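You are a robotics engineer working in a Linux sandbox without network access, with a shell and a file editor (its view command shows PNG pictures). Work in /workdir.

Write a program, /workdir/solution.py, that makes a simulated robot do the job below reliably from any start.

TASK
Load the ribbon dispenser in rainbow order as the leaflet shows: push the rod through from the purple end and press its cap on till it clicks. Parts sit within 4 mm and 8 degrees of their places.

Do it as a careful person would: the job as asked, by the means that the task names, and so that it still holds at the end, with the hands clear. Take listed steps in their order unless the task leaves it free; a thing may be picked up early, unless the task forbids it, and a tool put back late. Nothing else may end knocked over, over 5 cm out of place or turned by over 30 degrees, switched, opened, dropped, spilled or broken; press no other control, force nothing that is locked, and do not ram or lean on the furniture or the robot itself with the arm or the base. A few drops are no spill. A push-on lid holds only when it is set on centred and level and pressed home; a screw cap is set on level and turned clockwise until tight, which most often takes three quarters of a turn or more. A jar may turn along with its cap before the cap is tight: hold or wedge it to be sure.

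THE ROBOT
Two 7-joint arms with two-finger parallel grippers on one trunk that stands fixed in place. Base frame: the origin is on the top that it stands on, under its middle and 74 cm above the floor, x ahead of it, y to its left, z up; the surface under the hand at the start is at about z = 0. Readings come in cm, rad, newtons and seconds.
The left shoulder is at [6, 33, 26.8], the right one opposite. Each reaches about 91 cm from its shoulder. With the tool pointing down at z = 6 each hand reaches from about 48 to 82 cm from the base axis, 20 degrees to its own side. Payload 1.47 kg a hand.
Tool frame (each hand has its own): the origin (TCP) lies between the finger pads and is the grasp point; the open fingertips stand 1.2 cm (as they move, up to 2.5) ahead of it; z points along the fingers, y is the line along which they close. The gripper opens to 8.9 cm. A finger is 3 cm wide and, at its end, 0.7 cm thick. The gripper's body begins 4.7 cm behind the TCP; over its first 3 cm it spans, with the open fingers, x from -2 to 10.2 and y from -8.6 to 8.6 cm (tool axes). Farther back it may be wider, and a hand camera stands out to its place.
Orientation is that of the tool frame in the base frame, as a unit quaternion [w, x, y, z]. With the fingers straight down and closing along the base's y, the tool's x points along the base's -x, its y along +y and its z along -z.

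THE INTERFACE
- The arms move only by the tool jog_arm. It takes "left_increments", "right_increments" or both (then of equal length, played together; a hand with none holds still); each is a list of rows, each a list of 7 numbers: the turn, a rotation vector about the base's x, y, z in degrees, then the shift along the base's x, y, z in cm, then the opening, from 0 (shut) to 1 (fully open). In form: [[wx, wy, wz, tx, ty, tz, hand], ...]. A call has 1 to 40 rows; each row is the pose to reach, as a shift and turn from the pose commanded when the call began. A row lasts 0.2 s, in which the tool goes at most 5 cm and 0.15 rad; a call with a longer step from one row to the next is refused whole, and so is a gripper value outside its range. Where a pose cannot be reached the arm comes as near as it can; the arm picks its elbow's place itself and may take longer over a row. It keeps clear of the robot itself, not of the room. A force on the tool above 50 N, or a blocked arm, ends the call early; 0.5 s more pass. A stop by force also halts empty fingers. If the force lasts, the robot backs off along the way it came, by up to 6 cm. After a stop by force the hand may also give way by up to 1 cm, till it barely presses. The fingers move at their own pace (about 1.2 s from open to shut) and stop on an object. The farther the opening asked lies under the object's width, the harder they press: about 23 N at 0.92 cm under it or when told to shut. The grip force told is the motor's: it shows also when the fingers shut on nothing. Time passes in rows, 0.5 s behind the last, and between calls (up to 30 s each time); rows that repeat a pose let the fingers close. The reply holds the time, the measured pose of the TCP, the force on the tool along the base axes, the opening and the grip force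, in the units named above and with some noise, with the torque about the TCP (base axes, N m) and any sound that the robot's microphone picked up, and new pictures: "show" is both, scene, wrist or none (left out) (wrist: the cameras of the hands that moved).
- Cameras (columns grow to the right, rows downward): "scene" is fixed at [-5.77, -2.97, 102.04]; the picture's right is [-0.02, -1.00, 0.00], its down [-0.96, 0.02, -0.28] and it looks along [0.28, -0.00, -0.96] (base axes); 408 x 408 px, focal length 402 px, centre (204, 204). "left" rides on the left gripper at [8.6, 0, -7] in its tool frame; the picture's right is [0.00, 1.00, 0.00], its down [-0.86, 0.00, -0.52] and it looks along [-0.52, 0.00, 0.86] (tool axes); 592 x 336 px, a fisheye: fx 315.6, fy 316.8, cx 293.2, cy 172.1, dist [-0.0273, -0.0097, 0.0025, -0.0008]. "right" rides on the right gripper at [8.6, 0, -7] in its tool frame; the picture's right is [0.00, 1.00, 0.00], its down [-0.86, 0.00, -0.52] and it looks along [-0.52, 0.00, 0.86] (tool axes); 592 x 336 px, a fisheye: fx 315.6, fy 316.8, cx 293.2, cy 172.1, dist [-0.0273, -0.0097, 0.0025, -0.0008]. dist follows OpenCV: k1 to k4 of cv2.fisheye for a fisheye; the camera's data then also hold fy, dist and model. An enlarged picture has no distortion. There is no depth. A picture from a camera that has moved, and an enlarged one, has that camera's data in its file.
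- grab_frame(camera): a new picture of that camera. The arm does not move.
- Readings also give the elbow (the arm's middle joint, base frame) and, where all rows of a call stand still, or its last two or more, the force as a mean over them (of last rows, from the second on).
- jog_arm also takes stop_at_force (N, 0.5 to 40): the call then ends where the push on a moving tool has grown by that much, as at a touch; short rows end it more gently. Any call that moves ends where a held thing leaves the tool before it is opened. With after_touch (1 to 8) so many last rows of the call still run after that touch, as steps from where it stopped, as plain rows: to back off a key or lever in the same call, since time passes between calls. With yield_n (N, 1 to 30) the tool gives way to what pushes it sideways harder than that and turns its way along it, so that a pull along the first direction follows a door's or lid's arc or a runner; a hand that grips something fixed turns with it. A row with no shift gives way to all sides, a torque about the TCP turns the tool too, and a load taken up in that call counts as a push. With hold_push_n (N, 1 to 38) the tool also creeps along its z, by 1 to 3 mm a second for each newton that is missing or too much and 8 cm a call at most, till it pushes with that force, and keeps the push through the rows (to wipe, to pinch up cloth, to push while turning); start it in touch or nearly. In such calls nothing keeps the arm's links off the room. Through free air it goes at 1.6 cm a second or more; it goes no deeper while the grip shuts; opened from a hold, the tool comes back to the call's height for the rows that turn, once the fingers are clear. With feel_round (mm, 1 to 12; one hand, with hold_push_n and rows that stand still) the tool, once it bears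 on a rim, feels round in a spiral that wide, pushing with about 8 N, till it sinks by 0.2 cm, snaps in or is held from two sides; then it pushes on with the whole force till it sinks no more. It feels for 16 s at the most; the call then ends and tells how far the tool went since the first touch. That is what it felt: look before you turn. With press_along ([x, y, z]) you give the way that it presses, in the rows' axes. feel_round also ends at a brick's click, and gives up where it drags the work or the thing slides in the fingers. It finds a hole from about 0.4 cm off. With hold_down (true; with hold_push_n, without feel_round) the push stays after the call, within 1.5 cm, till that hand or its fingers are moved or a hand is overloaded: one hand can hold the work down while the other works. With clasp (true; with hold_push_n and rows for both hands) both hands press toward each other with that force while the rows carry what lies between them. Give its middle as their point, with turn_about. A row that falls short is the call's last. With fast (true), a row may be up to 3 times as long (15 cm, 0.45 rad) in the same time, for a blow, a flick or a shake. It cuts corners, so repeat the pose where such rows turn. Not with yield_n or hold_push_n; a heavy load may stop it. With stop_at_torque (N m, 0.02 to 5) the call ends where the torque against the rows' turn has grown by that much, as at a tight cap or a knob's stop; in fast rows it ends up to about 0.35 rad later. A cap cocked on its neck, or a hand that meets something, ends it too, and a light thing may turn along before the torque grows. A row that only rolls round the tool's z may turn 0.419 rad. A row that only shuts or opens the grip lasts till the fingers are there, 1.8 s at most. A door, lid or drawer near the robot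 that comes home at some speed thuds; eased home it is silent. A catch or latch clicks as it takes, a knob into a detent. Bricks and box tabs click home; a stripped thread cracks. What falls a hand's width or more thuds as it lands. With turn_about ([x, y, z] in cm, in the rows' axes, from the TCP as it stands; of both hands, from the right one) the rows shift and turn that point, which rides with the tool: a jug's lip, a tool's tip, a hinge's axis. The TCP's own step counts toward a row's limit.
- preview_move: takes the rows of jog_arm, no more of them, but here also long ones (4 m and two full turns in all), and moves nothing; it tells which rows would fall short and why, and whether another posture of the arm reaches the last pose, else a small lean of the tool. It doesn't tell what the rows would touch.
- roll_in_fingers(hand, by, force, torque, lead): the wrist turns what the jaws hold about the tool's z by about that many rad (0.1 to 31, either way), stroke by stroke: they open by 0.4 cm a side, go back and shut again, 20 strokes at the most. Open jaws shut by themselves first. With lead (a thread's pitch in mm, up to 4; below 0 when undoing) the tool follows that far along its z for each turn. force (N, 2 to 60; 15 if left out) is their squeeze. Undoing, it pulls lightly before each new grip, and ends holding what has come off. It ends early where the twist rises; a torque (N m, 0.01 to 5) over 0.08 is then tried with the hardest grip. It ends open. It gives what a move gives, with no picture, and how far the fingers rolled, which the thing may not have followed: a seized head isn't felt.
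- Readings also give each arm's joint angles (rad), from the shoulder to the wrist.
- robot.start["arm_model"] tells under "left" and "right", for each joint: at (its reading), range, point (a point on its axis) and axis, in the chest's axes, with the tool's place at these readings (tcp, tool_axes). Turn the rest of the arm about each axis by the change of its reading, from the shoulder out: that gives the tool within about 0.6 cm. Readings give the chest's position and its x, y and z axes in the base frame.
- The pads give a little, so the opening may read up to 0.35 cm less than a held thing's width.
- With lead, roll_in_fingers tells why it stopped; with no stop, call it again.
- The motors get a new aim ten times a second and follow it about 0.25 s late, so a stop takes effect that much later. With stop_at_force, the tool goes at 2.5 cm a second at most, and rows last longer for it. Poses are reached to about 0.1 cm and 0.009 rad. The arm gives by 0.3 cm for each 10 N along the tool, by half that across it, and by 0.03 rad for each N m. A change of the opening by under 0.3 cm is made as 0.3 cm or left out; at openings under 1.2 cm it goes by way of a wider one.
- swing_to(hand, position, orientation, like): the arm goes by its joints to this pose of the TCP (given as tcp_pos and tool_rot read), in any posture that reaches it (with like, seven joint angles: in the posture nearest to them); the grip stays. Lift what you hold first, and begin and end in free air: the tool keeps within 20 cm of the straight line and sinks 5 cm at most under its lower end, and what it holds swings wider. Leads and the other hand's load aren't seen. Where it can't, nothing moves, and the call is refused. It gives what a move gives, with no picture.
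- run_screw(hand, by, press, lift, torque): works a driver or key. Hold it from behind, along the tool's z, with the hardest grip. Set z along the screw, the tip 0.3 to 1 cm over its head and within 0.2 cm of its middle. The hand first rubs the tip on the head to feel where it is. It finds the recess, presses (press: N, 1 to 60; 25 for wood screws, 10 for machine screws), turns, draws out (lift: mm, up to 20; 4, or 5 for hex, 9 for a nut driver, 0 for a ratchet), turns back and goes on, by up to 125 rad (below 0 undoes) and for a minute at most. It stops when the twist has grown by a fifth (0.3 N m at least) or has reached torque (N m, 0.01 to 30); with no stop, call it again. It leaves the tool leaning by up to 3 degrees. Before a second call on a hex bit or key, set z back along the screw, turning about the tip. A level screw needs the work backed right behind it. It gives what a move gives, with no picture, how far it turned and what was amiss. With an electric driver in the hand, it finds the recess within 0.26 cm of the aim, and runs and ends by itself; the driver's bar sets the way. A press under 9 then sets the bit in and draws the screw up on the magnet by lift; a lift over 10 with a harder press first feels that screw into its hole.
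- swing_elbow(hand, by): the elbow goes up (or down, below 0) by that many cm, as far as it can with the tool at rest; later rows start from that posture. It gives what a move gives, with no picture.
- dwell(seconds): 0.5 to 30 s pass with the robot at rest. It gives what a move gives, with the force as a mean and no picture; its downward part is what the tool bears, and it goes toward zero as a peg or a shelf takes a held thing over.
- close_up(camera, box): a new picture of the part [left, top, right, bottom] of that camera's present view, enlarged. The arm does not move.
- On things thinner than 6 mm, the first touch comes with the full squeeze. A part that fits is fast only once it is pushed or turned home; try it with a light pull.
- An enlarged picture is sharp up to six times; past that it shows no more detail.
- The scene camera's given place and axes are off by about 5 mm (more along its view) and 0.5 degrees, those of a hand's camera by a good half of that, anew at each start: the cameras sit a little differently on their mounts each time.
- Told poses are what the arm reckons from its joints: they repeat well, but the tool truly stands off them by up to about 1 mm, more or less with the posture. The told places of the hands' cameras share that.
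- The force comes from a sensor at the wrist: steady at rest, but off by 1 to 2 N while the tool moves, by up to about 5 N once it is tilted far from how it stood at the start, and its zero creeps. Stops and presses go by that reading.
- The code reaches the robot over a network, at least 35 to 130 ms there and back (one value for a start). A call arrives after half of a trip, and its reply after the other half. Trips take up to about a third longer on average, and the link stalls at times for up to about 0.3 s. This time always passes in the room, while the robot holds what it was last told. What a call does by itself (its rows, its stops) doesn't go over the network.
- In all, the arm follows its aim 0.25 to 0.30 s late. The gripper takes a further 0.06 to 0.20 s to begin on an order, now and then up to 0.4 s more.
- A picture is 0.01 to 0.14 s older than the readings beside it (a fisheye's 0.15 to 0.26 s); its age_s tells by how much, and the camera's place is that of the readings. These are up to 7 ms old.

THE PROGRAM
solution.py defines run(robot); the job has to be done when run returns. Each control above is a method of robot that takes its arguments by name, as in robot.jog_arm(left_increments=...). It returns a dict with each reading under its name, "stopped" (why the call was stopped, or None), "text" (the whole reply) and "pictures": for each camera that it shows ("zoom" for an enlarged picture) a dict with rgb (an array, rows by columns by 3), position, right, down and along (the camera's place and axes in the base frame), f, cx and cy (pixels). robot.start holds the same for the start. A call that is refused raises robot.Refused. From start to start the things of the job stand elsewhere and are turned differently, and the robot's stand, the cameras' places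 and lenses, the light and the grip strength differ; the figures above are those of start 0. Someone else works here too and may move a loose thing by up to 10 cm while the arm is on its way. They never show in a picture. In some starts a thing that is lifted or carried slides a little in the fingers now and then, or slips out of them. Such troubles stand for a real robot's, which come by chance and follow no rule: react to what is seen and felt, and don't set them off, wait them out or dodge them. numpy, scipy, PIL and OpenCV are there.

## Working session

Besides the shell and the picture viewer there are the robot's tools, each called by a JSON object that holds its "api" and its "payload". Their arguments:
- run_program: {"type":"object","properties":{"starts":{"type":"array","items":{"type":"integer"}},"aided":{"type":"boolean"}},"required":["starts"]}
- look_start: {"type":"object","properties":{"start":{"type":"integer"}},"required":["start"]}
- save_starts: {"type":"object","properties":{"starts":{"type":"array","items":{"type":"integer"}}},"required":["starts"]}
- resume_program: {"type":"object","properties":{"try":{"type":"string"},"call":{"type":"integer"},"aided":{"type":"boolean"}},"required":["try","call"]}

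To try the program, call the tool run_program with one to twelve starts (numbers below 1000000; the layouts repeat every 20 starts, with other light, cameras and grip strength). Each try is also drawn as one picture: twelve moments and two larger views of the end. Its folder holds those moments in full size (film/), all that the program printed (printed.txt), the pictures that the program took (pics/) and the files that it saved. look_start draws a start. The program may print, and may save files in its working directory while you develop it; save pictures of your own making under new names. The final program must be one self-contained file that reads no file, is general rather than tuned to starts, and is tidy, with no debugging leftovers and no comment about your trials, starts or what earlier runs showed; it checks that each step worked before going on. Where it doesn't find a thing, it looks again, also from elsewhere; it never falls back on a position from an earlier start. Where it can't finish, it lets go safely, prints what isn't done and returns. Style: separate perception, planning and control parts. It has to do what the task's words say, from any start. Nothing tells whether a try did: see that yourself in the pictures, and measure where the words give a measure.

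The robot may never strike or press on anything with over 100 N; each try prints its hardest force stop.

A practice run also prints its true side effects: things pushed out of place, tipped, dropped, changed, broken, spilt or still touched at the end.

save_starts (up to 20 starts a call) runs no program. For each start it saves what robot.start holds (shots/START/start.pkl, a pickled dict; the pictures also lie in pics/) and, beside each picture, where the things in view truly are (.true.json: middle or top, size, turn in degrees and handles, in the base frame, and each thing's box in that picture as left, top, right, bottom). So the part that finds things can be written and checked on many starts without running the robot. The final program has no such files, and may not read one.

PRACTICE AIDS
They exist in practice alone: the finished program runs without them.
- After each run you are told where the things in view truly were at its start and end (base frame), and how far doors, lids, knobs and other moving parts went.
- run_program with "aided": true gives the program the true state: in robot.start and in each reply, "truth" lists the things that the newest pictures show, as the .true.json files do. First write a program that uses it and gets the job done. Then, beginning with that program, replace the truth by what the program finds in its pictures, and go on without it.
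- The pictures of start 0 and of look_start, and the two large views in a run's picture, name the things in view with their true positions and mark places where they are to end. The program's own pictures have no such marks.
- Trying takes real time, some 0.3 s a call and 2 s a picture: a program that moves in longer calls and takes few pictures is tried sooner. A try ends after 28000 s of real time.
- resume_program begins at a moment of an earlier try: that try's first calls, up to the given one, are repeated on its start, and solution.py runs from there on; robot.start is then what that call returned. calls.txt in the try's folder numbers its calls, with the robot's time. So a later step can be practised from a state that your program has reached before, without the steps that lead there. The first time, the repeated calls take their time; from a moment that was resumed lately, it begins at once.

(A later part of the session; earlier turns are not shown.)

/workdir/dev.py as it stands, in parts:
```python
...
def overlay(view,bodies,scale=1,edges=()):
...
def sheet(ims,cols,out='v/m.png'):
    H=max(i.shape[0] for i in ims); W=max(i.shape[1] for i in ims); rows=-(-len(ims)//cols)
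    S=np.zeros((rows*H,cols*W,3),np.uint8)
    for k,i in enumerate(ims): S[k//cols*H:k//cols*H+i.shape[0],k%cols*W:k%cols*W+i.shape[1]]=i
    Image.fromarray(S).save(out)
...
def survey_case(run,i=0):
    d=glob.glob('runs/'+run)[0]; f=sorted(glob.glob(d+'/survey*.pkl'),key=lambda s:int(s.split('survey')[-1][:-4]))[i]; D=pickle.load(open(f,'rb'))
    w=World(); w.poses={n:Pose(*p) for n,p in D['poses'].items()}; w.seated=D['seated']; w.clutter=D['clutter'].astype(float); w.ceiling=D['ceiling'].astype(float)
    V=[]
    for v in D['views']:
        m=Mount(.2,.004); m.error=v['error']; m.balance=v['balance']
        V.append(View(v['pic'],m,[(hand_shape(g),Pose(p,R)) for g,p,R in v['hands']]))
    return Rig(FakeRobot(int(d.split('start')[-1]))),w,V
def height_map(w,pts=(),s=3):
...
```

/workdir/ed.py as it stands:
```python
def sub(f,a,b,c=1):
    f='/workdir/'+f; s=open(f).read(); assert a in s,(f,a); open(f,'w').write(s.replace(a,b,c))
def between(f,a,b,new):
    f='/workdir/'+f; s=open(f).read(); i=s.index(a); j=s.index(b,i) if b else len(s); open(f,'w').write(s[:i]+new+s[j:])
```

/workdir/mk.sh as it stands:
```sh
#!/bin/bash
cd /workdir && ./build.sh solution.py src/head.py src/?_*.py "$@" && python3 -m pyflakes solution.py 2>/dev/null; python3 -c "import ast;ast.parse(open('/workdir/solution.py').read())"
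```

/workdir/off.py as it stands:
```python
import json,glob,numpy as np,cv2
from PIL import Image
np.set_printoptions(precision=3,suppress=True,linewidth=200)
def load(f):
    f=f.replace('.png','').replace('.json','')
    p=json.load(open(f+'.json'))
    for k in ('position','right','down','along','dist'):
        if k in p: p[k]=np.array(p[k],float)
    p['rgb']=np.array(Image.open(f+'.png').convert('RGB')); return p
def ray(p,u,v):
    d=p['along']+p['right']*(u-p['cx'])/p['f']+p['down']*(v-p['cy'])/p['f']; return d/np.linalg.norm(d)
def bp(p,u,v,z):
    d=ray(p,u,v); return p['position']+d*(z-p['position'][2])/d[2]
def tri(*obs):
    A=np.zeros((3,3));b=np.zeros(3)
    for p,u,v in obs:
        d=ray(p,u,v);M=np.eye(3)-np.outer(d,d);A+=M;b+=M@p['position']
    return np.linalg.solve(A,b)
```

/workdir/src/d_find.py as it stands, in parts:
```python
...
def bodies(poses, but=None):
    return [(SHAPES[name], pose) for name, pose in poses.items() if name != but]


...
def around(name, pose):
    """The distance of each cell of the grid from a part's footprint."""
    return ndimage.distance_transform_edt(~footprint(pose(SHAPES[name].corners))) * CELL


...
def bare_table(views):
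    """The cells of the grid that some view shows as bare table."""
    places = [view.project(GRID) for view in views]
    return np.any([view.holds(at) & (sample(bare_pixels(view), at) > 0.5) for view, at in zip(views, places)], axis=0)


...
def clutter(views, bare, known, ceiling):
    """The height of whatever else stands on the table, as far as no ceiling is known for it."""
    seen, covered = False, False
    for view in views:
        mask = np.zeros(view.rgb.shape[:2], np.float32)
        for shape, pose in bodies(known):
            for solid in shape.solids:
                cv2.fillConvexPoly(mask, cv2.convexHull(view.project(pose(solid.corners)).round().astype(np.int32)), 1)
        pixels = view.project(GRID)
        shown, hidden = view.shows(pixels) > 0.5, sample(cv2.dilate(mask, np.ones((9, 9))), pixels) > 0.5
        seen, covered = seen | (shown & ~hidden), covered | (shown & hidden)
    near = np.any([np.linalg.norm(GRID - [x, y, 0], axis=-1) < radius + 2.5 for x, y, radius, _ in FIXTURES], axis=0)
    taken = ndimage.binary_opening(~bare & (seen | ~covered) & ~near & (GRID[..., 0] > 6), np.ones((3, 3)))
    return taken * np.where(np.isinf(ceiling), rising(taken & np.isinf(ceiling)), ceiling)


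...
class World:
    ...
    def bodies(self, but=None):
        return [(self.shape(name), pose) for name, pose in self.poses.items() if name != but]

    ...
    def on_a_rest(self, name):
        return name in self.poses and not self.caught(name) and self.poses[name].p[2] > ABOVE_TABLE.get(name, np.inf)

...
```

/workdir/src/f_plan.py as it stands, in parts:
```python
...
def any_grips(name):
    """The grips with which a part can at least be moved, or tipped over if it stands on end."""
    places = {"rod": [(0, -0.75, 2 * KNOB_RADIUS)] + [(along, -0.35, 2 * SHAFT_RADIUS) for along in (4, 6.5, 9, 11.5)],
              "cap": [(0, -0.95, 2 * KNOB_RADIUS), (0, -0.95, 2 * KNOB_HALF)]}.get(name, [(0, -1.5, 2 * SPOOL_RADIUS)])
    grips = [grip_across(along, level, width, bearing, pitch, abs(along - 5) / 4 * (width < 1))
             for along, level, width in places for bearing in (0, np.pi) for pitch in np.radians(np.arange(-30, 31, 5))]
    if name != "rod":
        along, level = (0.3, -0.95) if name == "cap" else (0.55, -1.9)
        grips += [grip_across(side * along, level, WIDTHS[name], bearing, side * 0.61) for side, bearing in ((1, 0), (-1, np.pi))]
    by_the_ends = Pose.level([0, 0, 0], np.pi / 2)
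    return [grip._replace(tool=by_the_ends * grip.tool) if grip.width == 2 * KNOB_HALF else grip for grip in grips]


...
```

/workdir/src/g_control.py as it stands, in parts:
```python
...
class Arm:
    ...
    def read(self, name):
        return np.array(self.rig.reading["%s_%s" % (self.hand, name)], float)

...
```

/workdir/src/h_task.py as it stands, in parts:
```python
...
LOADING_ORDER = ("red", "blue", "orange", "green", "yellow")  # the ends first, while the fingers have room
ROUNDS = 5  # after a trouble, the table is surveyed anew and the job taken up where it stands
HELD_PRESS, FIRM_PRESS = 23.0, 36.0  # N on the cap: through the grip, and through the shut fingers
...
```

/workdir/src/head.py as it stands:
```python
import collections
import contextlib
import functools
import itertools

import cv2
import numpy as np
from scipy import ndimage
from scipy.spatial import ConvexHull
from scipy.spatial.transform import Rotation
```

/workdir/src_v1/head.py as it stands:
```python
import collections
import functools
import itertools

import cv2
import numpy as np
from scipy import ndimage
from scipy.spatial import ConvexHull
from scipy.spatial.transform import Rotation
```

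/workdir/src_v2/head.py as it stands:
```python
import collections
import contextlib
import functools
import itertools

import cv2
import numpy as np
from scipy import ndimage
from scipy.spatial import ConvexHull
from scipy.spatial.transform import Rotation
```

```bash
cd /workdir; sed -n 215,450p src/h_task.py; cat t_debug.py; cat pr.sh; cat dev.py; cat f2.py; cat f1.py; cat p1.py; cat pall.sh
```

```text
    def fetch(self, name, arms, goal):
        """Gets a part into one of these hands, held so that it can go to the goal; if need be, it is first moved."""
        for _ in range(4):
            poses = alike_poses(name, self.world.poses[name])
            space = Space(self.world, ["cradle"] if name in RAINBOW else [], name)
            direct = plan_transfer(arms, poses, working_grips(name, self.world.seated), [(0, goal)], space)
            transfer = direct or plan_transfer(self.rig.arms, poses, any_grips(name),
                                               free_places(self.world, name, arms[0]), Space(self.world, taking=name))
            if transfer is None:
                break
            if self.approach(name, transfer):
                self.grasp(name, transfer.arm, transfer.grip)
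                self.lift(transfer.arm)
                if direct:
                    return transfer.arm
                self.lay_down(transfer.arm, transfer.goal)
        raise Trouble("no hand can take the %s" % name)

    def check_grip(self, arm):
        self.look_at_load(arm)
        if not still_fit(arm.load, self.world.seated):
            raise Trouble("the %s has slid in the fingers" % arm.load.name)

    def check_seated(self, arm, name):
        self.look_at(arm, "cradle", 0.4)
        self.world.poses[name] = self.cradle * home(name)
        if np.any(np.greater(off_home(name, self.look_at(arm, name, 0.4), self.cradle), (0.3, 0.1))):
            raise Trouble("the %s is not in its place" % name)
        self.world.seat(name)

    def load_spool(self, name):
        arm = self.fetch(name, self.rig.arms, self.cradle * home(name))
        tool = arm.tool_for(self.cradle * home(name))
        self.travel(arm, Pose([*self.cradle.p[:2], HOVER + 0.5], tool.R))
        self.look_at(arm, "cradle")
        inward = -0.4 * X * np.sign(home(name).p[0]) * (name in RAINBOW[::4])

        def tool_at(offset):
            return arm.tool_for(self.cradle * home(name).shifted(offset))

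        self.move(arm, tool_at(inward + Z * 6.2))
        self.check_grip(arm)
        self.look_at(arm, "cradle", 0.3)
        lowest = max(-0.1, lowest_fingertips(name, self.world.seated) - tool_at(0)(Z * fingertip(arm.load.width))[2])
        self.move(arm, tool_at(inward + Z * 6.2))
        self.move(arm, tool_at(inward + Z * 2.8), stop_at_force=5)
        for miss in (0, 0.15, -0.15):
            self.move(arm, tool_at(X * miss + Z * 2.8))
            arm.jog(tool_at(X * miss + Z * lowest), step=0.2, stop_at_force=4)
            if arm.pose.p[2] < tool_at(Z * (lowest + 0.45)).p[2]:
                break
        else:
            raise Trouble("the %s spool does not go into its slot" % name)
        self.let_go(arm)
        self.check_seated(arm, name)

    def back(self, arm, grip, standoff):
        """Sets the fingers down behind an end of the cradle."""
        self.travel(arm, hovering(self.cradle * grip.tool.shifted(X * standoff)))
        arm.fingers(FULL_GAP)
        self.look_at(arm, "cradle")
        arm.fingers(grip.width)
        self.move(arm, self.cradle * grip.tool.shifted(X * standoff + Z * 4))
        self.move(arm, self.cradle * grip.tool.shifted(X * standoff), stop_at_force=5)
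        arm.jog(self.cradle * grip.tool, step=0.2, stop_at_force=3)

    def line_up_rod(self, arm, helper):
        """Brings the rod's tip before its hole, as the other hand's camera sees the two from both sides."""
        self.fetch("rod", [arm], self.cradle * STARTS["rod"])
        self.travel(arm, hovering(arm.tool_for(self.cradle * STARTS["rod"])))
        self.check_grip(arm)
        self.travel(helper, self.cradle * LOOKOUTS[0])
        self.look_at(helper, "cradle")
        self.move(arm, hovering(arm.tool_for(self.cradle * STARTS["rod"])))
        self.move(arm, arm.tool_for(self.cradle * STARTS["rod"]), stop_at_force=5)
        for lookouts in (LOOKOUTS, LOOKOUTS[::-1], LOOKOUTS):
            cradle_views, rod_views = [], []
            for lookout in lookouts:
                self.move(helper, self.cradle * lookout)
                cradle_views.append(self.snap(helper, self.world.shape("cradle"), self.cradle))
                rod_views.append(self.snap(helper, arm.load.shape, arm.pose * arm.load.pose))
            if not in_rainbow_order(cradle_views, self.look_at(helper, "cradle", 0.4, cradle_views)):
                raise Trouble("the spools are not in their order")
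            support = self.look_at_load(arm, rod_views)
            self.move(arm, arm.tool_for(self.cradle * STARTS["rod"]))
            if support > 0.6:
                break

    def insert_rod(self):
        arm, helper = crew(self.rig, self.cradle).values()
        if self.world.caught("rod"):
            self.approach("rod", Transfer(arm, self.world.poses["rod"], working_grips("rod")[0], None))
            self.grasp("rod", arm, working_grips("rod")[0])
        else:
            self.line_up_rod(arm, helper)
        goal = arm.tool_for(self.cradle * home("rod"))
        self.back(helper, BEHIND_WALL, -0.6)
        arm.jog(goal.shifted(-self.cradle.axis * 0.6), step=0.6, stop_at_force=10)
        if not arm.holding or arm.pose.apart(goal)[0] > 0.7:
            raise Trouble("the rod does not go through")
        self.move(helper, helper.aim.shifted(-self.cradle.axis * 1.5))
        self.let_go(arm)
        self.move(helper, hovering(helper.aim))
        self.check_seated(arm, "rod")

    def squeeze(self, arm, helper, most):
        """The hands close in on cap and knob step by step till the cap clicks or the force is reached; then they
        ease off, and the one behind the knob stands clear."""
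        axis, unloaded = self.cradle.axis, arm.force
        for _ in range(20):
            if (self.clicked or (unloaded - arm.force) @ axis > most
                    or self.rig.shift_both({arm: 0.15 * axis, helper: -0.15 * axis})):
                break
        self.rig.shift_both({hand: hand.pose.p - hand.aim.p for hand in self.rig.arms})
        self.move(helper, helper.aim.shifted(axis))

    def put_cap_on(self, arm, helper):
        self.fetch("cap", [arm], self.cradle * STARTS["cap"])
        self.travel(arm, hovering(arm.tool_for(self.cradle * home("cap"))))
        self.back(helper, BEHIND_KNOB, 1.0)
        self.look_at(arm, "cradle")
        self.move(arm, hovering(arm.tool_for(self.cradle * STARTS["cap"])))
        self.move(arm, arm.tool_for(self.cradle * STARTS["cap"]), stop_at_force=5)
        self.check_grip(arm)
        self.move(arm, arm.tool_for(self.cradle * STARTS["cap"]))
        goal, self.rig.sounds = arm.tool_for(self.cradle * home("cap")), ""
        arm.jog(goal, step=0.15, stop_at_force=5)
        if not arm.holding or arm.pose.apart(goal)[0] > 0.8:
            self.move(arm, arm.tool_for(self.cradle * STARTS["cap"]))
            raise Trouble("the cap does not go onto the rod")
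        try:
            self.squeeze(arm, helper, HELD_PRESS)
        finally:
            self.let_go(arm)

    def push_cap_home(self, arm, helper):
        """Presses with the shut fingers behind the cap, which bears more than a grip does."""
        self.back(helper, BEHIND_KNOB, 1.0)
        self.back(arm, BEHIND_CAP, -2.0)
        self.squeeze(arm, helper, FIRM_PRESS)
        self.move(arm, arm.aim.shifted(-self.cradle.axis))
        self.move(arm, hovering(arm.aim))
        arm.fingers(FULL_GAP)

    def press_cap(self):
        helper, arm = crew(self.rig, self.cradle).values()
        if not self.world.caught("cap"):
            self.put_cap_on(arm, helper)
        if not self.clicked:
            self.push_cap_home(arm, helper)
        self.move(helper, hovering(helper.aim))
        helper.fingers(FULL_GAP)
        if not self.clicked:
            raise Trouble("the cap does not click")
        self.check_seated(arm, "cap")
        self.world.unseat("rod")
        self.check_seated(helper, "rod")

    def work(self):
        if "cap" in self.world.seated and not self.clicked:
            self.world.unseat("cap")
        if "cap" not in self.world.seated:
            self.place_cradle()
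        for name in LOADING_ORDER:
            if name not in self.world.seated:
                self.load_spool(name)
        if "rod" not in self.world.seated:
            self.insert_rod()
        if "cap" not in self.world.seated:
            self.press_cap()

    def draw_out(self, arm):
        """Takes the held rod back out of the cradle; if it holds fast, it is let go there."""
        short = way_to_go("rod", arm.pose * arm.load.pose, self.cradle)
        if short is not None:
            goal = arm.aim.shifted(self.cradle.axis * (TRAVEL["rod"] - short + 1.5))
            if short < 8 or arm.jog(goal, step=0.6, stop_at_force=10):
                self.let_go(arm)

    def put_back(self, arm):
        """Lays the held part down where it came from, or else on a free place."""
        name, origin = arm.load.name, arm.load.origin
        arm.load = arm.load._replace(origin=None)
        if origin is None or origin.p[2] > AXLE_HEIGHT + 0.3 or name in TRAVEL and origin.p[2] > 3:
            places = work_places(self.rig, self.world) if name == "cradle" else free_places(self.world, name, arm)
            origin = plan_goal(arm, places, Space(self.world))
        if origin is None:
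            raise Trouble("there is no free place for the %s" % name)
        self.lay_down(arm, origin)

    def free_hands(self):
        """Whatever went wrong, leaves both hands empty and parked."""
        for arm in self.rig.arms:
            if arm.load and not arm.holding:
                arm.load = None
            if arm.load and arm.load.name == "rod":
                self.draw_out(arm)
        for arm in sorted(self.rig.arms, key=lambda arm: bool(arm.load)):
            if arm.load:
                self.park(arm.other)
                self.put_back(arm)
        self.park(*self.rig.arms)

    def give_up(self):
        """Empties the hands, if need be straight down onto what lies below, and tells what is not done."""
        with contextlib.suppress(Trouble):
            self.free_hands()
        for arm in self.rig.arms:
            with contextlib.suppress(Trouble):
                if arm.holding:
                    arm.jog(Pose(arm.aim.p * [1, 1, 0], arm.aim.R), stop_at_force=3)
                    self.let_go(arm)
        undone = [name for name in (*RAINBOW, "rod", "cap") if name not in self.world.seated]
        print("Not done: putting in", ", ".join(undone or ["(all is in, but the hands may not be clear)"]))


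def run(robot):
    job = Job(robot)
    for _ in range(ROUNDS):
        try:
            job.free_hands()
            job.survey()
            job.work()
            job.free_hands()
            print("The dispenser is loaded.")
            return
        except Trouble as trouble:
            print("Trouble: %s." % trouble)
            if isinstance(trouble, NoWay):
                job.work_place = None
    job.give_up()
import time, os, pickle
STAY=True
np.set_printoptions(precision=2,suppress=True,linewidth=200)
_T={'truth':[], 'n':0, 'calls':0, 'zoom':0}
def _true(name):
    key={'cradle':'dispenser cradle','rod':'wooden rod','cap':'purple end cap'}.get(name,name+' ribbon spool')
    for t in _T['truth'] or []:
        if t['name']==key: return t
def _cmp(name,shape,pose):
    t=_true(name)
    if not t: return ''
    mid={'cradle':[0,0,2.9],'rod':[7.95,0,0]}.get(name,[0,0,0]); d=(pose(mid)-t['centre'])@pose.upright.R
    a=np.degrees(pose.yaw)-t['yaw']-(90 if name in RAINBOW else 180 if name=='cap' else 0)
    return ' err %s %.1f'%(d,(a+90)%180-90 if name in RAINBOW else (a+180)%360-180)
class _Spy:
    def __init__(s,robot):
        s._r=robot
        if 'left' not in robot.start.get('pictures',{}) or 'right' not in robot.start['pictures']:
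            s.start=dict(robot.start); s.start['pictures']={h:robot.grab_frame(camera=h)['pictures'][h] for h in ('left','right')}; _T['calls']+=2
    def __getattr__(s,k):
        v=getattr(s._r,k)
        if not callable(v) or k=='Refused': return v
        def call(**a):
            r=v(**a); _T['calls']+=1; _T['zoom']+=k=='close_up'
            if k=='grab_frame': _T['pic']=r['pictures'][a['camera']]
            if r.get('truth'): _T['truth']=r['truth']
            extra={x:r[x] for x in r if 'sound' in x.lower() or 'hear' in x.lower()}
            if k in('jog_arm','swing_to'):
                h='left' if ('left_increments' in a or a.get('hand')=='left') else 'right'
                if 'left_increments' in a and 'right_increments' in a: print('   #%d both'%_T['calls'],*['%s f%s'%(np.array(r[x+'_tcp_pos']),np.array(r[x+'_force'])) for x in ('left','right')],extra or '',r['stopped'] or '')
                elif r['stopped'] or extra or 'stop_at_force' in a or 'hold_push_n' in a:
                    print('   #%d t%.0f %s %s p%s f%s gap %.2f %s %s'%(_T['calls'],r['time'],k,h,np.array(r[h+'_tcp_pos']),np.array(r[h+'_force']),r[h+'_finger_gap'],(r['stopped'] or '')[:80],extra or ''))
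            return r
        return call
def _overlay(view,shape,pose,others,name):
    im=np.ascontiguousarray(np.clip(view.rgb*min(3,170/np.percentile(view.rgb,90)),0,255).astype(np.uint8))
    e=Edges(view,shape,pose,others,2,False)
    for p,w in zip(view.project(pose(e.points)),e.weight): cv2.circle(im,tuple(np.round(p).astype(int).tolist()),1,(0,255,255) if w>0.3 else (255,0,0),-1)
    cv2.imwrite('fit%03d_%s.jpg'%(_T['n'],name),im[...,::-1]); _T['n']+=1
_fit=fit
def _measure(self,name,shape,guesses,views,freedom,slack,others,_m=Handler.measure):
    global fit
    def spy(*a):
        pose=a[1]; p,s=_fit(*a); print('  fit%03d #%d %s %s moved %s sup %s%s%s'%(_T['n'],_T['calls'],name,p,pose.inverse(p.p),s,_cmp(name,shape,p),' end %d %.2f'%end_contrast(views[0],p) if name=='cap' else ''))
        pickle.dump(dict(name=name,seated=self.world.seated,pose=(pose.p,pose.R),fit=(p.p,p.R),freedom=freedom,slack=slack,truth=_T['truth'],
            loose={n:(q.p,q.R) for n,q in self.world.poses.items()},loads=[(x.load.name,(x.pose*x.load.pose).p,(x.pose*x.load.pose).R) for x in self.rig.arms if x.load],
            views=[dict(call=v.call,zoom=v.zoom,error=v.mount.error,balance=v.mount.balance,hands=v.hs) for v in views]),open('fit%03d.pkl'%_T['n'],'wb'))
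        for v in views: _overlay(v,shape,p,others,name)
        return p,s
    fit=spy
    try: return _m(self,name,shape,guesses,views,freedom,slack,others)
    finally: fit=_fit
Handler.measure=_measure
def _close_up(self,points,_c=Camera.close_up):
    v=_c(self,points); v.call=_T['calls']; v.zoom=_T['zoom']-1; v.hs=[(round(a.gap,1),a.pose.p,a.pose.R) for a in self.arm.rig.arms]; return v
Camera.close_up=_close_up
def _trace(cls,n,after=None):
    f=getattr(cls,n)
    def g(self,*a,**k):
        print('#%d cpu%.0f %s %s'%(_T['calls'],time.process_time(),n,' '.join(x if isinstance(x,str) else x.hand if isinstance(x,Arm) else '%s c%.1f -> %s'%(x.arm.hand,x.grip.cost,x.goal) if isinstance(x,Transfer) else '' for x in a)))
        r=f(self,*a,**k)
        if after: after(self)
        return r
    setattr(cls,n,g)
def _show(self):
    print('  seated',self.world.seated,'cal',[a.camera.calibrated for a in self.rig.arms])
    for n,p in self.world.poses.items(): print('  ',n,p)
def _survey(self,views,_s=World.survey):
    print('#%d cpu%.0f survey %d'%(_T['calls'],time.process_time(),len(views))); _s(self,views)
    print('  seated',self.seated,'missing',self.missing)
    for n,p in self.poses.items(): print('  ',n,p)
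    pickle.dump(dict(poses={n:(q.p,q.R) for n,q in self.poses.items()},seated=self.seated,clutter=self.clutter.astype(np.float32),ceiling=self.ceiling.astype(np.float32),
        views=[dict(pic=v.pic,error=v.mount.error,balance=v.mount.balance,hands=v.hs) for v in views]),open('survey%03d.pkl'%_T['calls'],'wb'))
World.survey=_survey
def _picture(self,_c=Camera.picture):
    v=_c(self); v.pic=_T['pic']; v.hs=[(round(a.gap,1),a.pose.p,a.pose.R) for a in self.arm.rig.arms]; return v
Camera.picture=_picture
for _n in ('approach','lay_down','let_go'): _trace(Handler,_n)
def _likeness(name,shape,pose,views,*a,_l=likeness):
    r=_l(name,shape,pose,views,*a)
    if _T.get('order'): print('  like',name,r)
    return r
likeness=_likeness
def _order(views,cradle,_o=in_rainbow_order):
    _T['order']=True
    try: return _o(views,cradle)
    finally: _T['order']=False
in_rainbow_order=_order
def _open(tool,_o=more_in_the_open):
    print('#%d OPEN'%_T['calls'],tool); return _o(tool)
more_in_the_open=_open
for _n in ('place_cradle','load_spool','insert_rod','press_cap','put_back','draw_out'):
    if hasattr(Job,_n): _trace(Job,_n)
_run=run
def run(robot):
    import builtins
    RESUMED=STAY and robot.start['time']>1
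    log=open('log.txt','w'); real=builtins.print
    def both(*a,**k):
        real(*a,file=log,flush=True)
        if not str(a[0]).startswith((' ','#')): real('#%d'%_T['calls'],*a)
    globals()['print']=both
    if RESUMED:
        Job.place_cradle=lambda self: None
    _run(_Spy(robot))
#!/bin/bash
# usage: pr.sh run_start [grep -v pattern]
grep -v "^   [a-z]* \[" /workdir/runs/$1*/log.txt | sed -e 's/stopped in row \([0-9]*\) ([a-z]* hand): the force on the tool changed.*/STOP\1/' -e 's/heading/h/; s/slope/s/; s/jog_arm //' | cut -c1-180
import glob,re,sys,json,pickle,time
from off import load
SRC=[f for f in ['src/head.py']+sorted(glob.glob('src/?_*.py'))]
for f in SRC: exec(compile(open(f).read(),f,'exec'))
from PIL import Image
np.set_printoptions(precision=3,suppress=True,linewidth=200)
def truth(k):
    T={}
    for f in glob.glob('shots/%d/pics/*.true.json'%k):
        for t in json.load(open(f))['things']:
            if t['name']=='leaflet' and t['centre'][1]<-30: continue
            T[t['name']]=t
    P={}
    for n,t in T.items():
        c=np.array(t['centre']); y=np.radians(t['yaw'])
        if n=='dispenser cradle': P['cradle']=Pose.level([c[0],c[1],0],y)
        elif 'ribbon spool' in n: P[n.split()[0]]=Pose.level([c[0],c[1],4.22],y+np.pi/2)
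        elif n=='wooden rod': P['rod']=Pose.level(c-7.9*np.array([np.cos(y),np.sin(y),0]),y)
        elif n=='purple end cap': P['cap']=Pose.level(c,y+np.pi)
    return P,T
def overlay(view,bodies,scale=1,edges=()):
    im=np.ascontiguousarray(cv2.resize(np.clip(view.rgb*min(3,170/np.percentile(view.rgb,90)),0,255).astype(np.uint8),None,fx=scale,fy=scale,interpolation=cv2.INTER_CUBIC))
    for i,(shape,pose) in enumerate(bodies):
        e=Edges(view,shape,pose,[b for j,b in enumerate(bodies) if j!=i],1,False)
        for p in view.project(pose(e.points)): cv2.circle(im,tuple(np.round((p+0.5)*scale-0.5).astype(int).tolist()),1 if scale>1 else 0,(0,255,255),-1)
    for e in edges:
        for p,w in zip(e.found,e.weight):
            if w>0.2: cv2.circle(im,tuple(np.round((p+0.5)*scale-0.5).astype(int).tolist()),0,(255,0,0),-1)
    return im
def sheet(ims,cols,out='v/m.png'):
    H=max(i.shape[0] for i in ims); W=max(i.shape[1] for i in ims); rows=-(-len(ims)//cols)
    S=np.zeros((rows*H,cols*W,3),np.uint8)
    for k,i in enumerate(ims): S[k//cols*H:k//cols*H+i.shape[0],k%cols*W:k%cols*W+i.shape[1]]=i
    Image.fromarray(S).save(out)
def rundir(k,runs=('005','006','007')):
    for r in runs:
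        g=glob.glob('runs/%s_start%d'%(r,k))
        if g: return g[0]
def survey_files(k):
    d=rundir(k)
    return sorted(glob.glob(d+'/pics/*_left.png'))[1:3+(k>11)]+sorted(glob.glob(d+'/pics/*_right.png'))[1:3+(k>11)]
DEBUG=False; MERIT=[]
def survey_views(k):
    M=pickle.load(open('cal5.pkl','rb')); V=[]; mounts={}
    for f in survey_files(k):
        h='left' if 'left' in f else 'right'; p=load(f)
        if h not in mounts:
            m=mounts[h]=Mount(.2,.004); m.error=M[k,h]
            rgb=p['rgb'].reshape(-1,3)+1.0
            m.balance=(1/np.median(rgb/rgb.mean(1,keepdims=True),0)).astype(np.float32)
        v=View(p,mounts[h]); v.hands=[(hand_shape(8.9),v.told*HAND_CAMERA.inverse)]; V.append(v)
    return V
def err(name,pose,true):
    d=true.inverse(pose.p); a=np.degrees(wrap(pose.yaw-true.yaw))
    if name not in('cradle','rod','cap'): a=(a+90)%180-90
    return '%s %.2f/%.0f'%(name[:3],np.linalg.norm(d),a)
def fitcase(f):
    """views and data of one saved fit"""
    import os
    D=pickle.load(open(f,'rb')); d=os.path.dirname(f)
    calls=[int(l.split()[0]) for l in open(d+'/calls.txt') if 'close_up' in l]; pics=sorted(glob.glob(d+'/pics/*_zoom.png'),key=lambda s:int(os.path.basename(s).split('_')[0]))
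    V=[]; calls=calls[len(calls)-len(pics):]; off=int(os.environ.get('OFF',0))
    for v in D['views']:
        m=Mount(.2,.004); m.error=v['error']; m.balance=v['balance']
        V.append(View(load(pics[v['zoom'] if 'zoom' in v else calls.index(v['call']+off)]),m,[(hand_shape(g),Pose(p,R)) for g,p,R in v['hands']]))
    n=D['name']; D['V']=V; D['shape']=loaded_cradle(D['seated']) if n=='cradle' else SHAPES[n]
    sh=lambda m: loaded_cradle(D['seated']) if m=='cradle' else SHAPES[m]
    D['others']=[(sh(m),Pose(*p)) for m,p in D['loose'].items() if m!=n]+[(sh(m),Pose(p,R)) for m,p,R in D['loads'] if m!=n]
    key={'cradle':'dispenser cradle','rod':'wooden rod','cap':'purple end cap'}.get(n,n+' ribbon spool')
    D['true']=next((np.array(t['centre']) for t in D['truth'] if t['name']==key),None)
    D['pose']=Pose(*D['pose']); D['fit']=Pose(*D['fit'])
    return D
def run_views(d,nums):
    """survey views of a run; mounts from the finger close-ups"""
    d=glob.glob('runs/'+d+'*')[0]; V=[]; mounts={}
    files=sorted(glob.glob(d+'/pics/*.png'),key=lambda s:int(s.split('/')[-1].split('_')[0]))
    for i,f in enumerate(files):
        h=f.split('_')[-1][:-4]
        if h in('left','right') and h not in mounts and i+1<len(files) and 'zoom' in files[i+1]:
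            m=mounts[h]=Mount(.2,.004); rgb=load(f)['rgb'].reshape(-1,3)+1.0
            m.balance=(1/np.median(rgb/rgb.mean(1,keepdims=True),0)).astype(np.float32)
            calibrate(View(load(files[i+1]),m),View(load(f),m).told*HAND_CAMERA.inverse)
    for n in nums:
        f=glob.glob(d+'/pics/%03d_*.png'%n)[0]; v=View(load(f),mounts[f.split('_')[-1][:-4]])
        v.hands=[(hand_shape(8.9),v.told*HAND_CAMERA.inverse)]; V.append(v)
    return V
class FakeRobot:
    def __init__(s,k): s.start=pickle.load(open('shots/%d/start.pkl'%(k%20),'rb'))
def survey_case(run,i=0):
    d=glob.glob('runs/'+run)[0]; f=sorted(glob.glob(d+'/survey*.pkl'),key=lambda s:int(s.split('survey')[-1][:-4]))[i]; D=pickle.load(open(f,'rb'))
    w=World(); w.poses={n:Pose(*p) for n,p in D['poses'].items()}; w.seated=D['seated']; w.clutter=D['clutter'].astype(float); w.ceiling=D['ceiling'].astype(float)
    V=[]
    for v in D['views']:
        m=Mount(.2,.004); m.error=v['error']; m.balance=v['balance']
        V.append(View(v['pic'],m,[(hand_shape(g),Pose(p,R)) for g,p,R in v['hands']]))
    return Rig(FakeRobot(int(d.split('start')[-1]))),w,V
def height_map(w,pts=(),s=3):
    H=w.clutter; im=np.zeros(H.shape+(3,),np.uint8); im[H>0]=(np.clip(H[H>0]/20,0,1)[:,None]*[150,150,150]+[90,70,60])
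    col=dict(cradle=(255,255,255),red=(255,0,0),orange=(255,140,0),yellow=(255,255,0),green=(0,200,0),blue=(60,60,255),rod=(200,150,100),cap=(255,0,255))
    for x,y,r,h in FIXTURES: im[np.linalg.norm(GRID-[x,y,0],axis=-1)<r]=(0,120,120)
    for n,p in w.poses.items():
        for so in w.shape(n).solids: im[footprint(p(so.corners))]=col[n]
    im=cv2.resize(im,None,fx=s,fy=s,interpolation=cv2.INTER_NEAREST)
    for P in pts:
        for c in cells(np.asarray(P)): cv2.circle(im,(int(c[1]*s+1),int(c[0]*s+1)),1,(0,255,255),-1)
    return np.ascontiguousarray(im[::-1,::-1])
# redo only the clutter of the stored worlds
exec(open('dev.py').read())
ims=[]
for k in range(20):
    g=[f for f in sorted(glob.glob('runs/*_start%d/survey*.pkl'%k)) if int(f.split('/')[1][:3])>=21]
    V=survey_case(g[0].split('/')[1])[2] if g else survey_views(k)
    P,H,C=pickle.load(open('v/world%d.pkl'%k,'rb')); w=World(); w.poses={n:Pose(*p) for n,p in P.items()}; w.ceiling=C=np.full(C.shape,np.inf)
    for n in filter(w.on_a_rest,w.poses): C[around(n,w.poses[n])<3]=LIES[n][0][0]-0.4
    print(k,w.poses['rod'].p[2].round(2),end='; ')
    w.clutter=clutter(V,bare_table(V),{n:p for n,p in w.poses.items() if not w.on_a_rest(n)},C)
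    pickle.dump((P,w.clutter,C),open('v/world%d.pkl'%k,'wb'))
    if k in (1,2,4,6,13,18):
        im=height_map(w,s=3); m=cv2.resize(w.clutter,None,fx=3,fy=3,interpolation=cv2.INTER_NEAREST)[::-1,::-1]
        col=cv2.applyColorMap(np.clip(m*10,0,255).astype(np.uint8),cv2.COLORMAP_JET)[...,::-1]; im[m>4]=col[m>4]; ims.append(im)
sheet(ims,3)
exec(open('dev.py').read())
for k in [int(a) for a in sys.argv[1:] if a[0]!='-']:
    g=sorted(glob.glob('runs/*_start%d/survey*.pkl'%k))
    g=[f for f in g if int(f.split('/')[1][:3])>=21]
    V=survey_case(g[0].split('/')[1])[2] if g else survey_views(k)
    P,T=truth(k); t=time.time(); w=World(); w.survey(V)
    pickle.dump(({n:(p.p,p.R) for n,p in w.poses.items()},w.clutter,w.ceiling),open('v/world%d.pkl'%k,'wb'))
    print(k,len(V),round(time.time()-t,1),' | '.join(err(n,w.poses[n],P[n]) if n in w.poses else n+' MISSING' for n in SHAPES),flush=True)
exec(open('dev.py').read())
def load_world(k):
    P,H,C=pickle.load(open('v/world%d.pkl'%k,'rb')); w=World(); w.poses={n:Pose(*p) for n,p in P.items()}; w.clutter=H; w.ceiling=C
    T,_=truth(k); w.poses['cap']=T['cap']
    if k in (3,10,11): w.clutter[(np.abs(GRID[...,1])>37)&(GRID[...,1]<46)&(GRID[...,0]<45)]=0
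    return w
def gd(t):
    if t is None: return 'NONE'
    g=t.grip
    return '%s(%.1f,w%.1f,c%.1f)'%(t.arm.hand[0],g.tool.p[0],g.width,g.cost)
if __name__=='__main__':
  for k in [int(a) for a in sys.argv[1:]]:
    t0=time.time(); rig=Rig(FakeRobot(k)); w=load_world(k); out=[]
    if workable(rig,w): out.append('stay')
    else:
        goals=work_places(rig,w)
        t=plan_transfer(rig.arms,[w.poses['cradle']],working_grips('cradle'),goals,Space(w,taking='cradle'))
        out.append('cradle %s n%d %.0fs'%(gd(t),len(goals),time.time()-t0))
        if t: w.poses['cradle']=t.goal; out.append('%.0f,%.0f,%.0f room %.1f %.1f'%(*t.goal.p[:2],np.degrees(t.goal.yaw),*[sp.room(t.goal(p)) for sp,p in work_needs(w)]))
        else: print(k,out); continue
    c=w.poses['cradle']; ex=c(work_needs(w)[1][1])
    pickle.dump((c.p,c.R,ex),open('v/plan%d.pkl'%k,'wb')); o=''
    for n in ('red','blue','orange','green','yellow'):
        sp=Space(w,['cradle'],n)
        t=plan_transfer(rig.arms,[w.poses[n],w.poses[n]*END_FOR_END],working_grips(n,w.seated),[(0,c*home(n))],sp)
        o+=gd(t)[0]; w.seat(n)
    out.append(o)
    for n,arm in crew(rig,c).items():
        sp=Space(w,taking=n)
        t=plan_transfer([arm],[w.poses[n]],working_grips(n),[(0,c*STARTS[n])],sp)
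        if t: out.append(n+' ok')
        else:
            goals=free_places(w,n,arm)
            t=plan_transfer(rig.arms,[w.poses[n]],any_grips(n),goals,sp)
            out.append(n+' reloc %d '%len(goals)+gd(t))
        w.seat(n)
    print(k,round(time.time()-t0),' | '.join(out),flush=True)
(OMP_NUM_THREADS=1 python3 p1.py 0 1 2 3 4 5 6 7 8 9 > v/a.txt 2>&1 &  OMP_NUM_THREADS=1 python3 p1.py 10 11 12 13 14 15 16 17 18 19 > v/b.txt 2>&1; wait); cat v/a.txt v/b.txt | cut -c1-170
```

```bash
cd /workdir; ls runs | tail -20; ls runs/026_start12/*.pkl | grep survey; cat > q4.py <<'E'
exec(open('dev.py').read())
ims=[]
for i in range(len(glob.glob('runs/026_start12/survey*.pkl'))):
    rig,w,V=survey_case('026_start12',i)
    ims.append(height_map(w,s=3))
    if i==0: ims.append(overlay(V[0],w.bodies()))
sheet(ims[:6],3)
E
python3 q4.py
```

```text
021_start2
021_start4
021_start7
021_start8
021_start9
022_start8
023_start8
024_start8
025_start1
025_start5
025_start6
025_start7
025_start8
025_start9
026_start1
026_start10
026_start11
026_start12
026_start13
026_start6
runs/026_start12/survey032.pkl
runs/026_start12/survey069.pkl
runs/026_start12/survey102.pkl
runs/026_start12/survey126.pkl
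runs/026_start12/survey150.pkl
```

View /workdir/v/m.png

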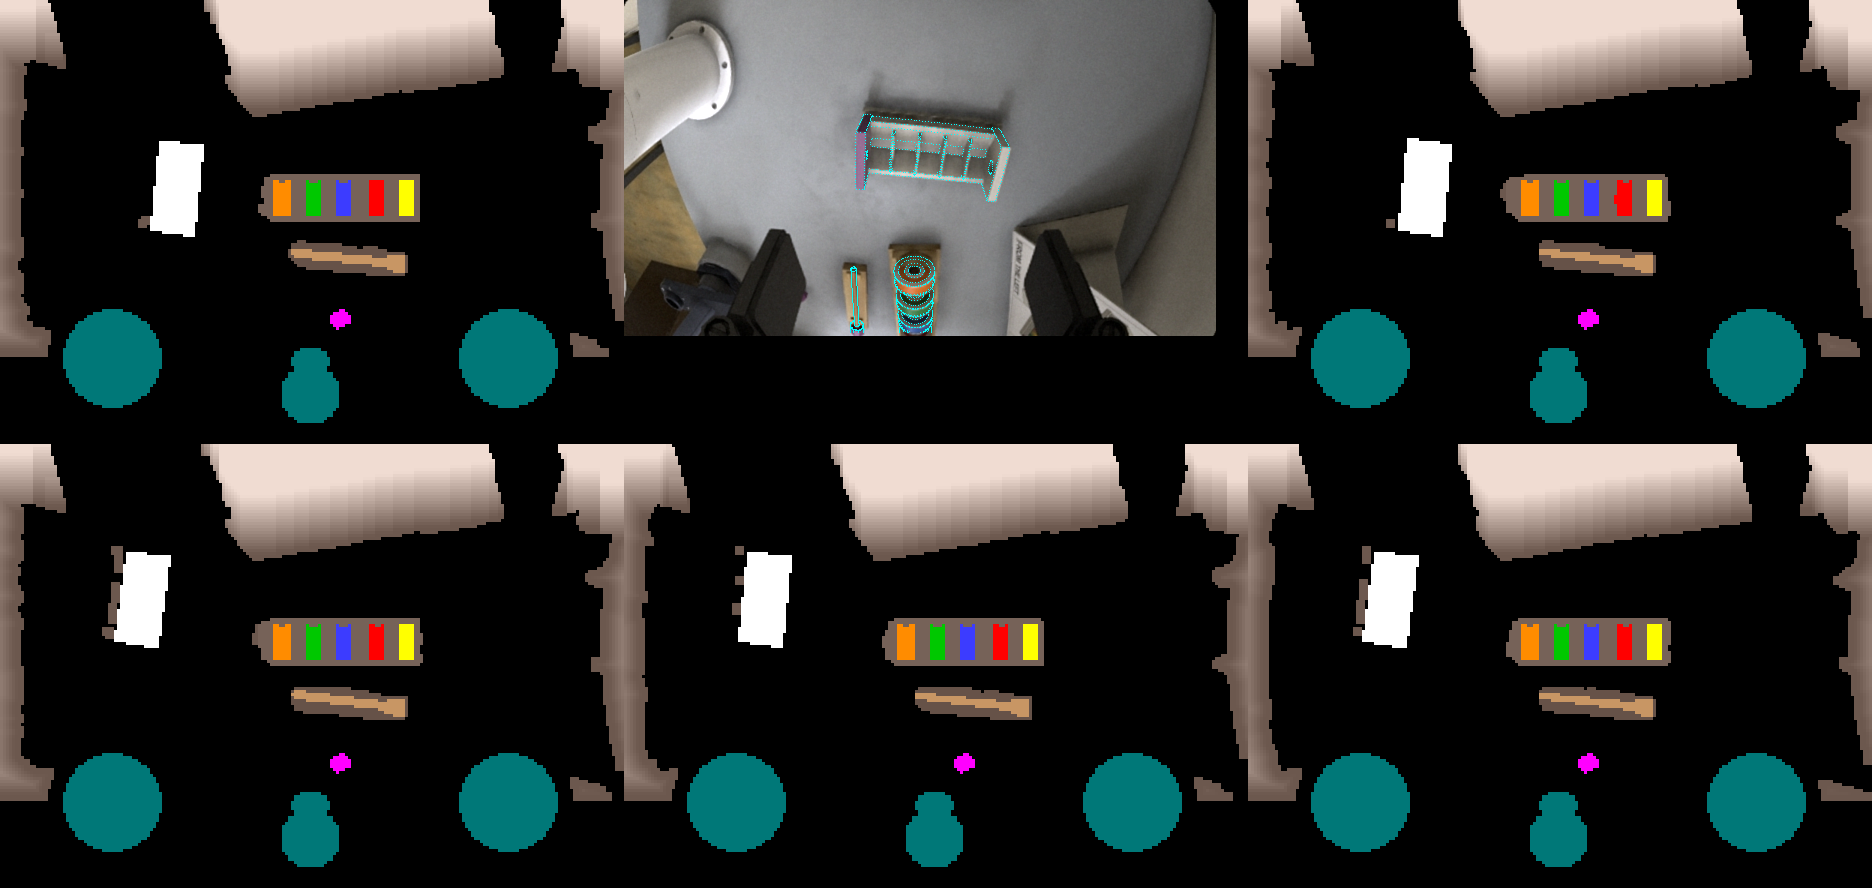

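```bash
cd /workdir; python3 - <<'E'
from ed import *
sub('src/d_find.py','''    return taken * np.where(np.isinf(ceiling)''','''    shade = np.any([around(name, pose) < 3 for name, pose in known.items()], axis=0)
    taken = ndimage.binary_dilation(taken & ~shade, np.ones((3, 3)), 6, mask=taken)
    return taken * np.where(np.isinf(ceiling)''')
sub('src/d_find.py','''    """The height of whatever else stands on the table, as far as no ceiling is known for it."""''','''    """The height of whatever else stands on the table, as far as no ceiling is known for it. What lies only close
    beside a known part is its shadow."""''')
sub('src/f_plan.py','for along in (4, 6.5, 9, 11.5)]','for along in (5.5, 7.5, 9.5, 11.5)]')
sub('src/f_plan.py','abs(along - 5) / 4 * (width < 1)','abs(along - 6) / 4 * (width < 1)')
E
cat > q4.py <<'E'
exec(open('dev.py').read())
ims=[]
for run,i in (('026_start12',0),('026_start12',2),('026_start12',4),('021_start2',0),('021_start4',0),('026_start11',0)):
    rig,w,V=survey_case(run,i)
    w.clutter=clutter(V,bare_table(V),{n:p for n,p in w.poses.items() if not w.on_a_rest(n)},w.ceiling)
    ims.append(height_map(w,s=3))
sheet(ims[:6],3)
E
python3 q4.py
```

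```text
(no output)
```

View /workdir/v/m.png

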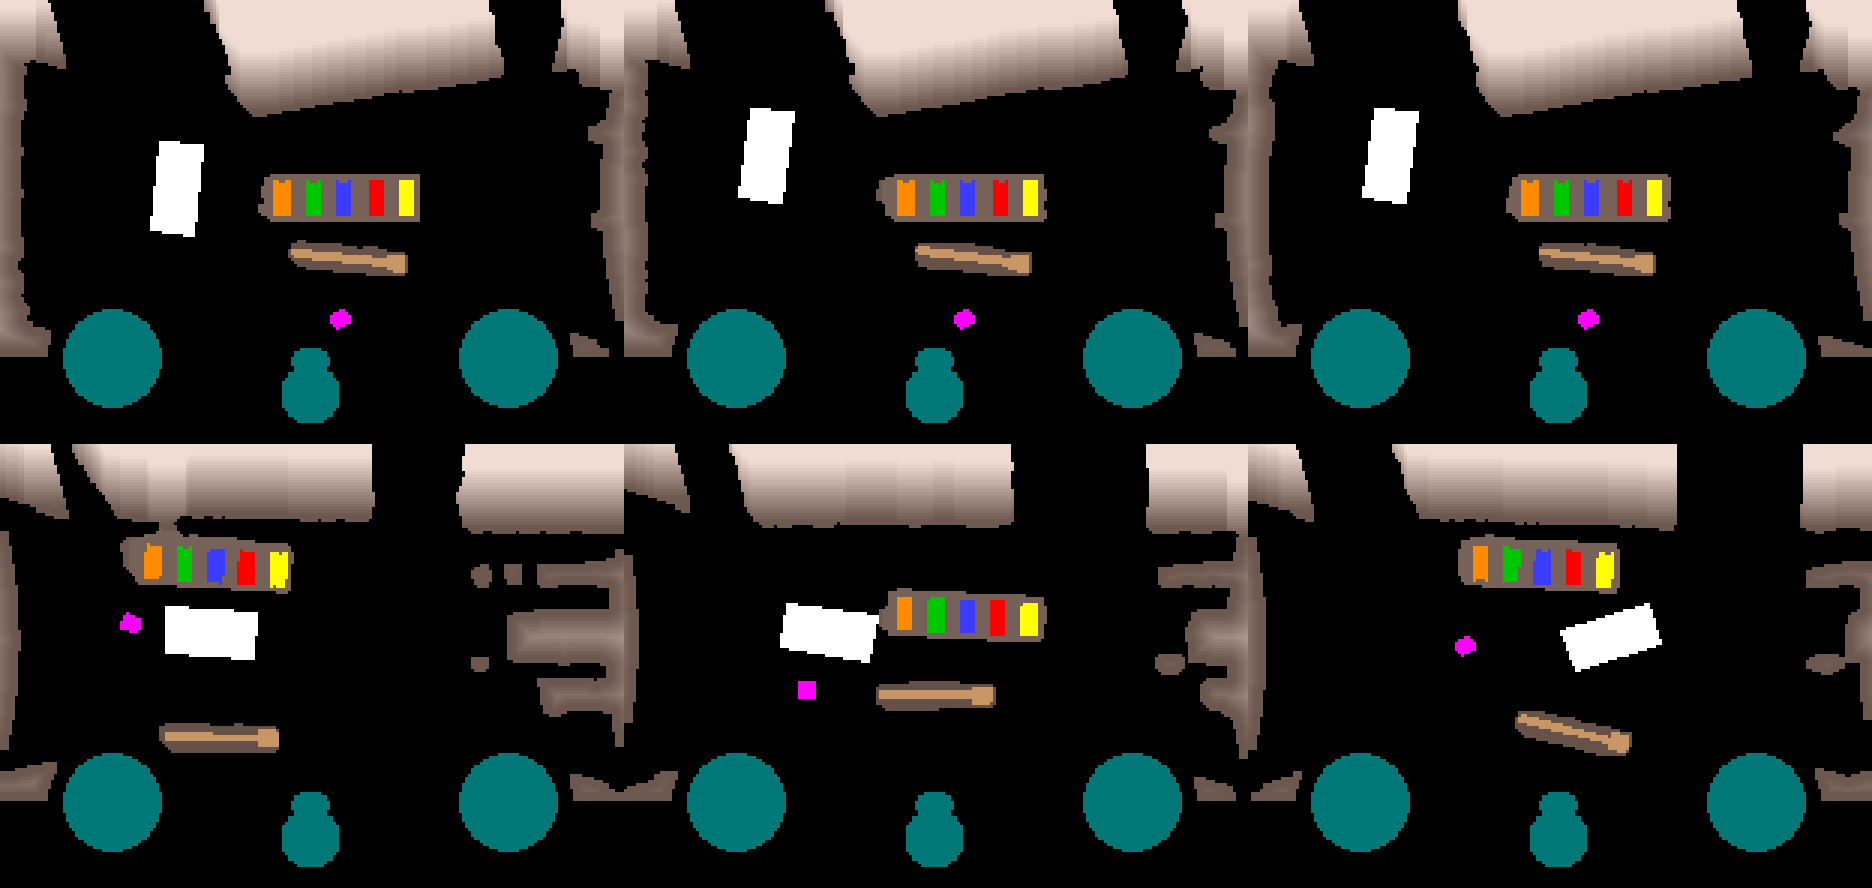

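```bash
cd /workdir; sed -i 's/^ROUNDS = 5 /ROUNDS = 8 /' src/h_task.py; ./mk.sh t_debug.py
```

```text
(no output)
```

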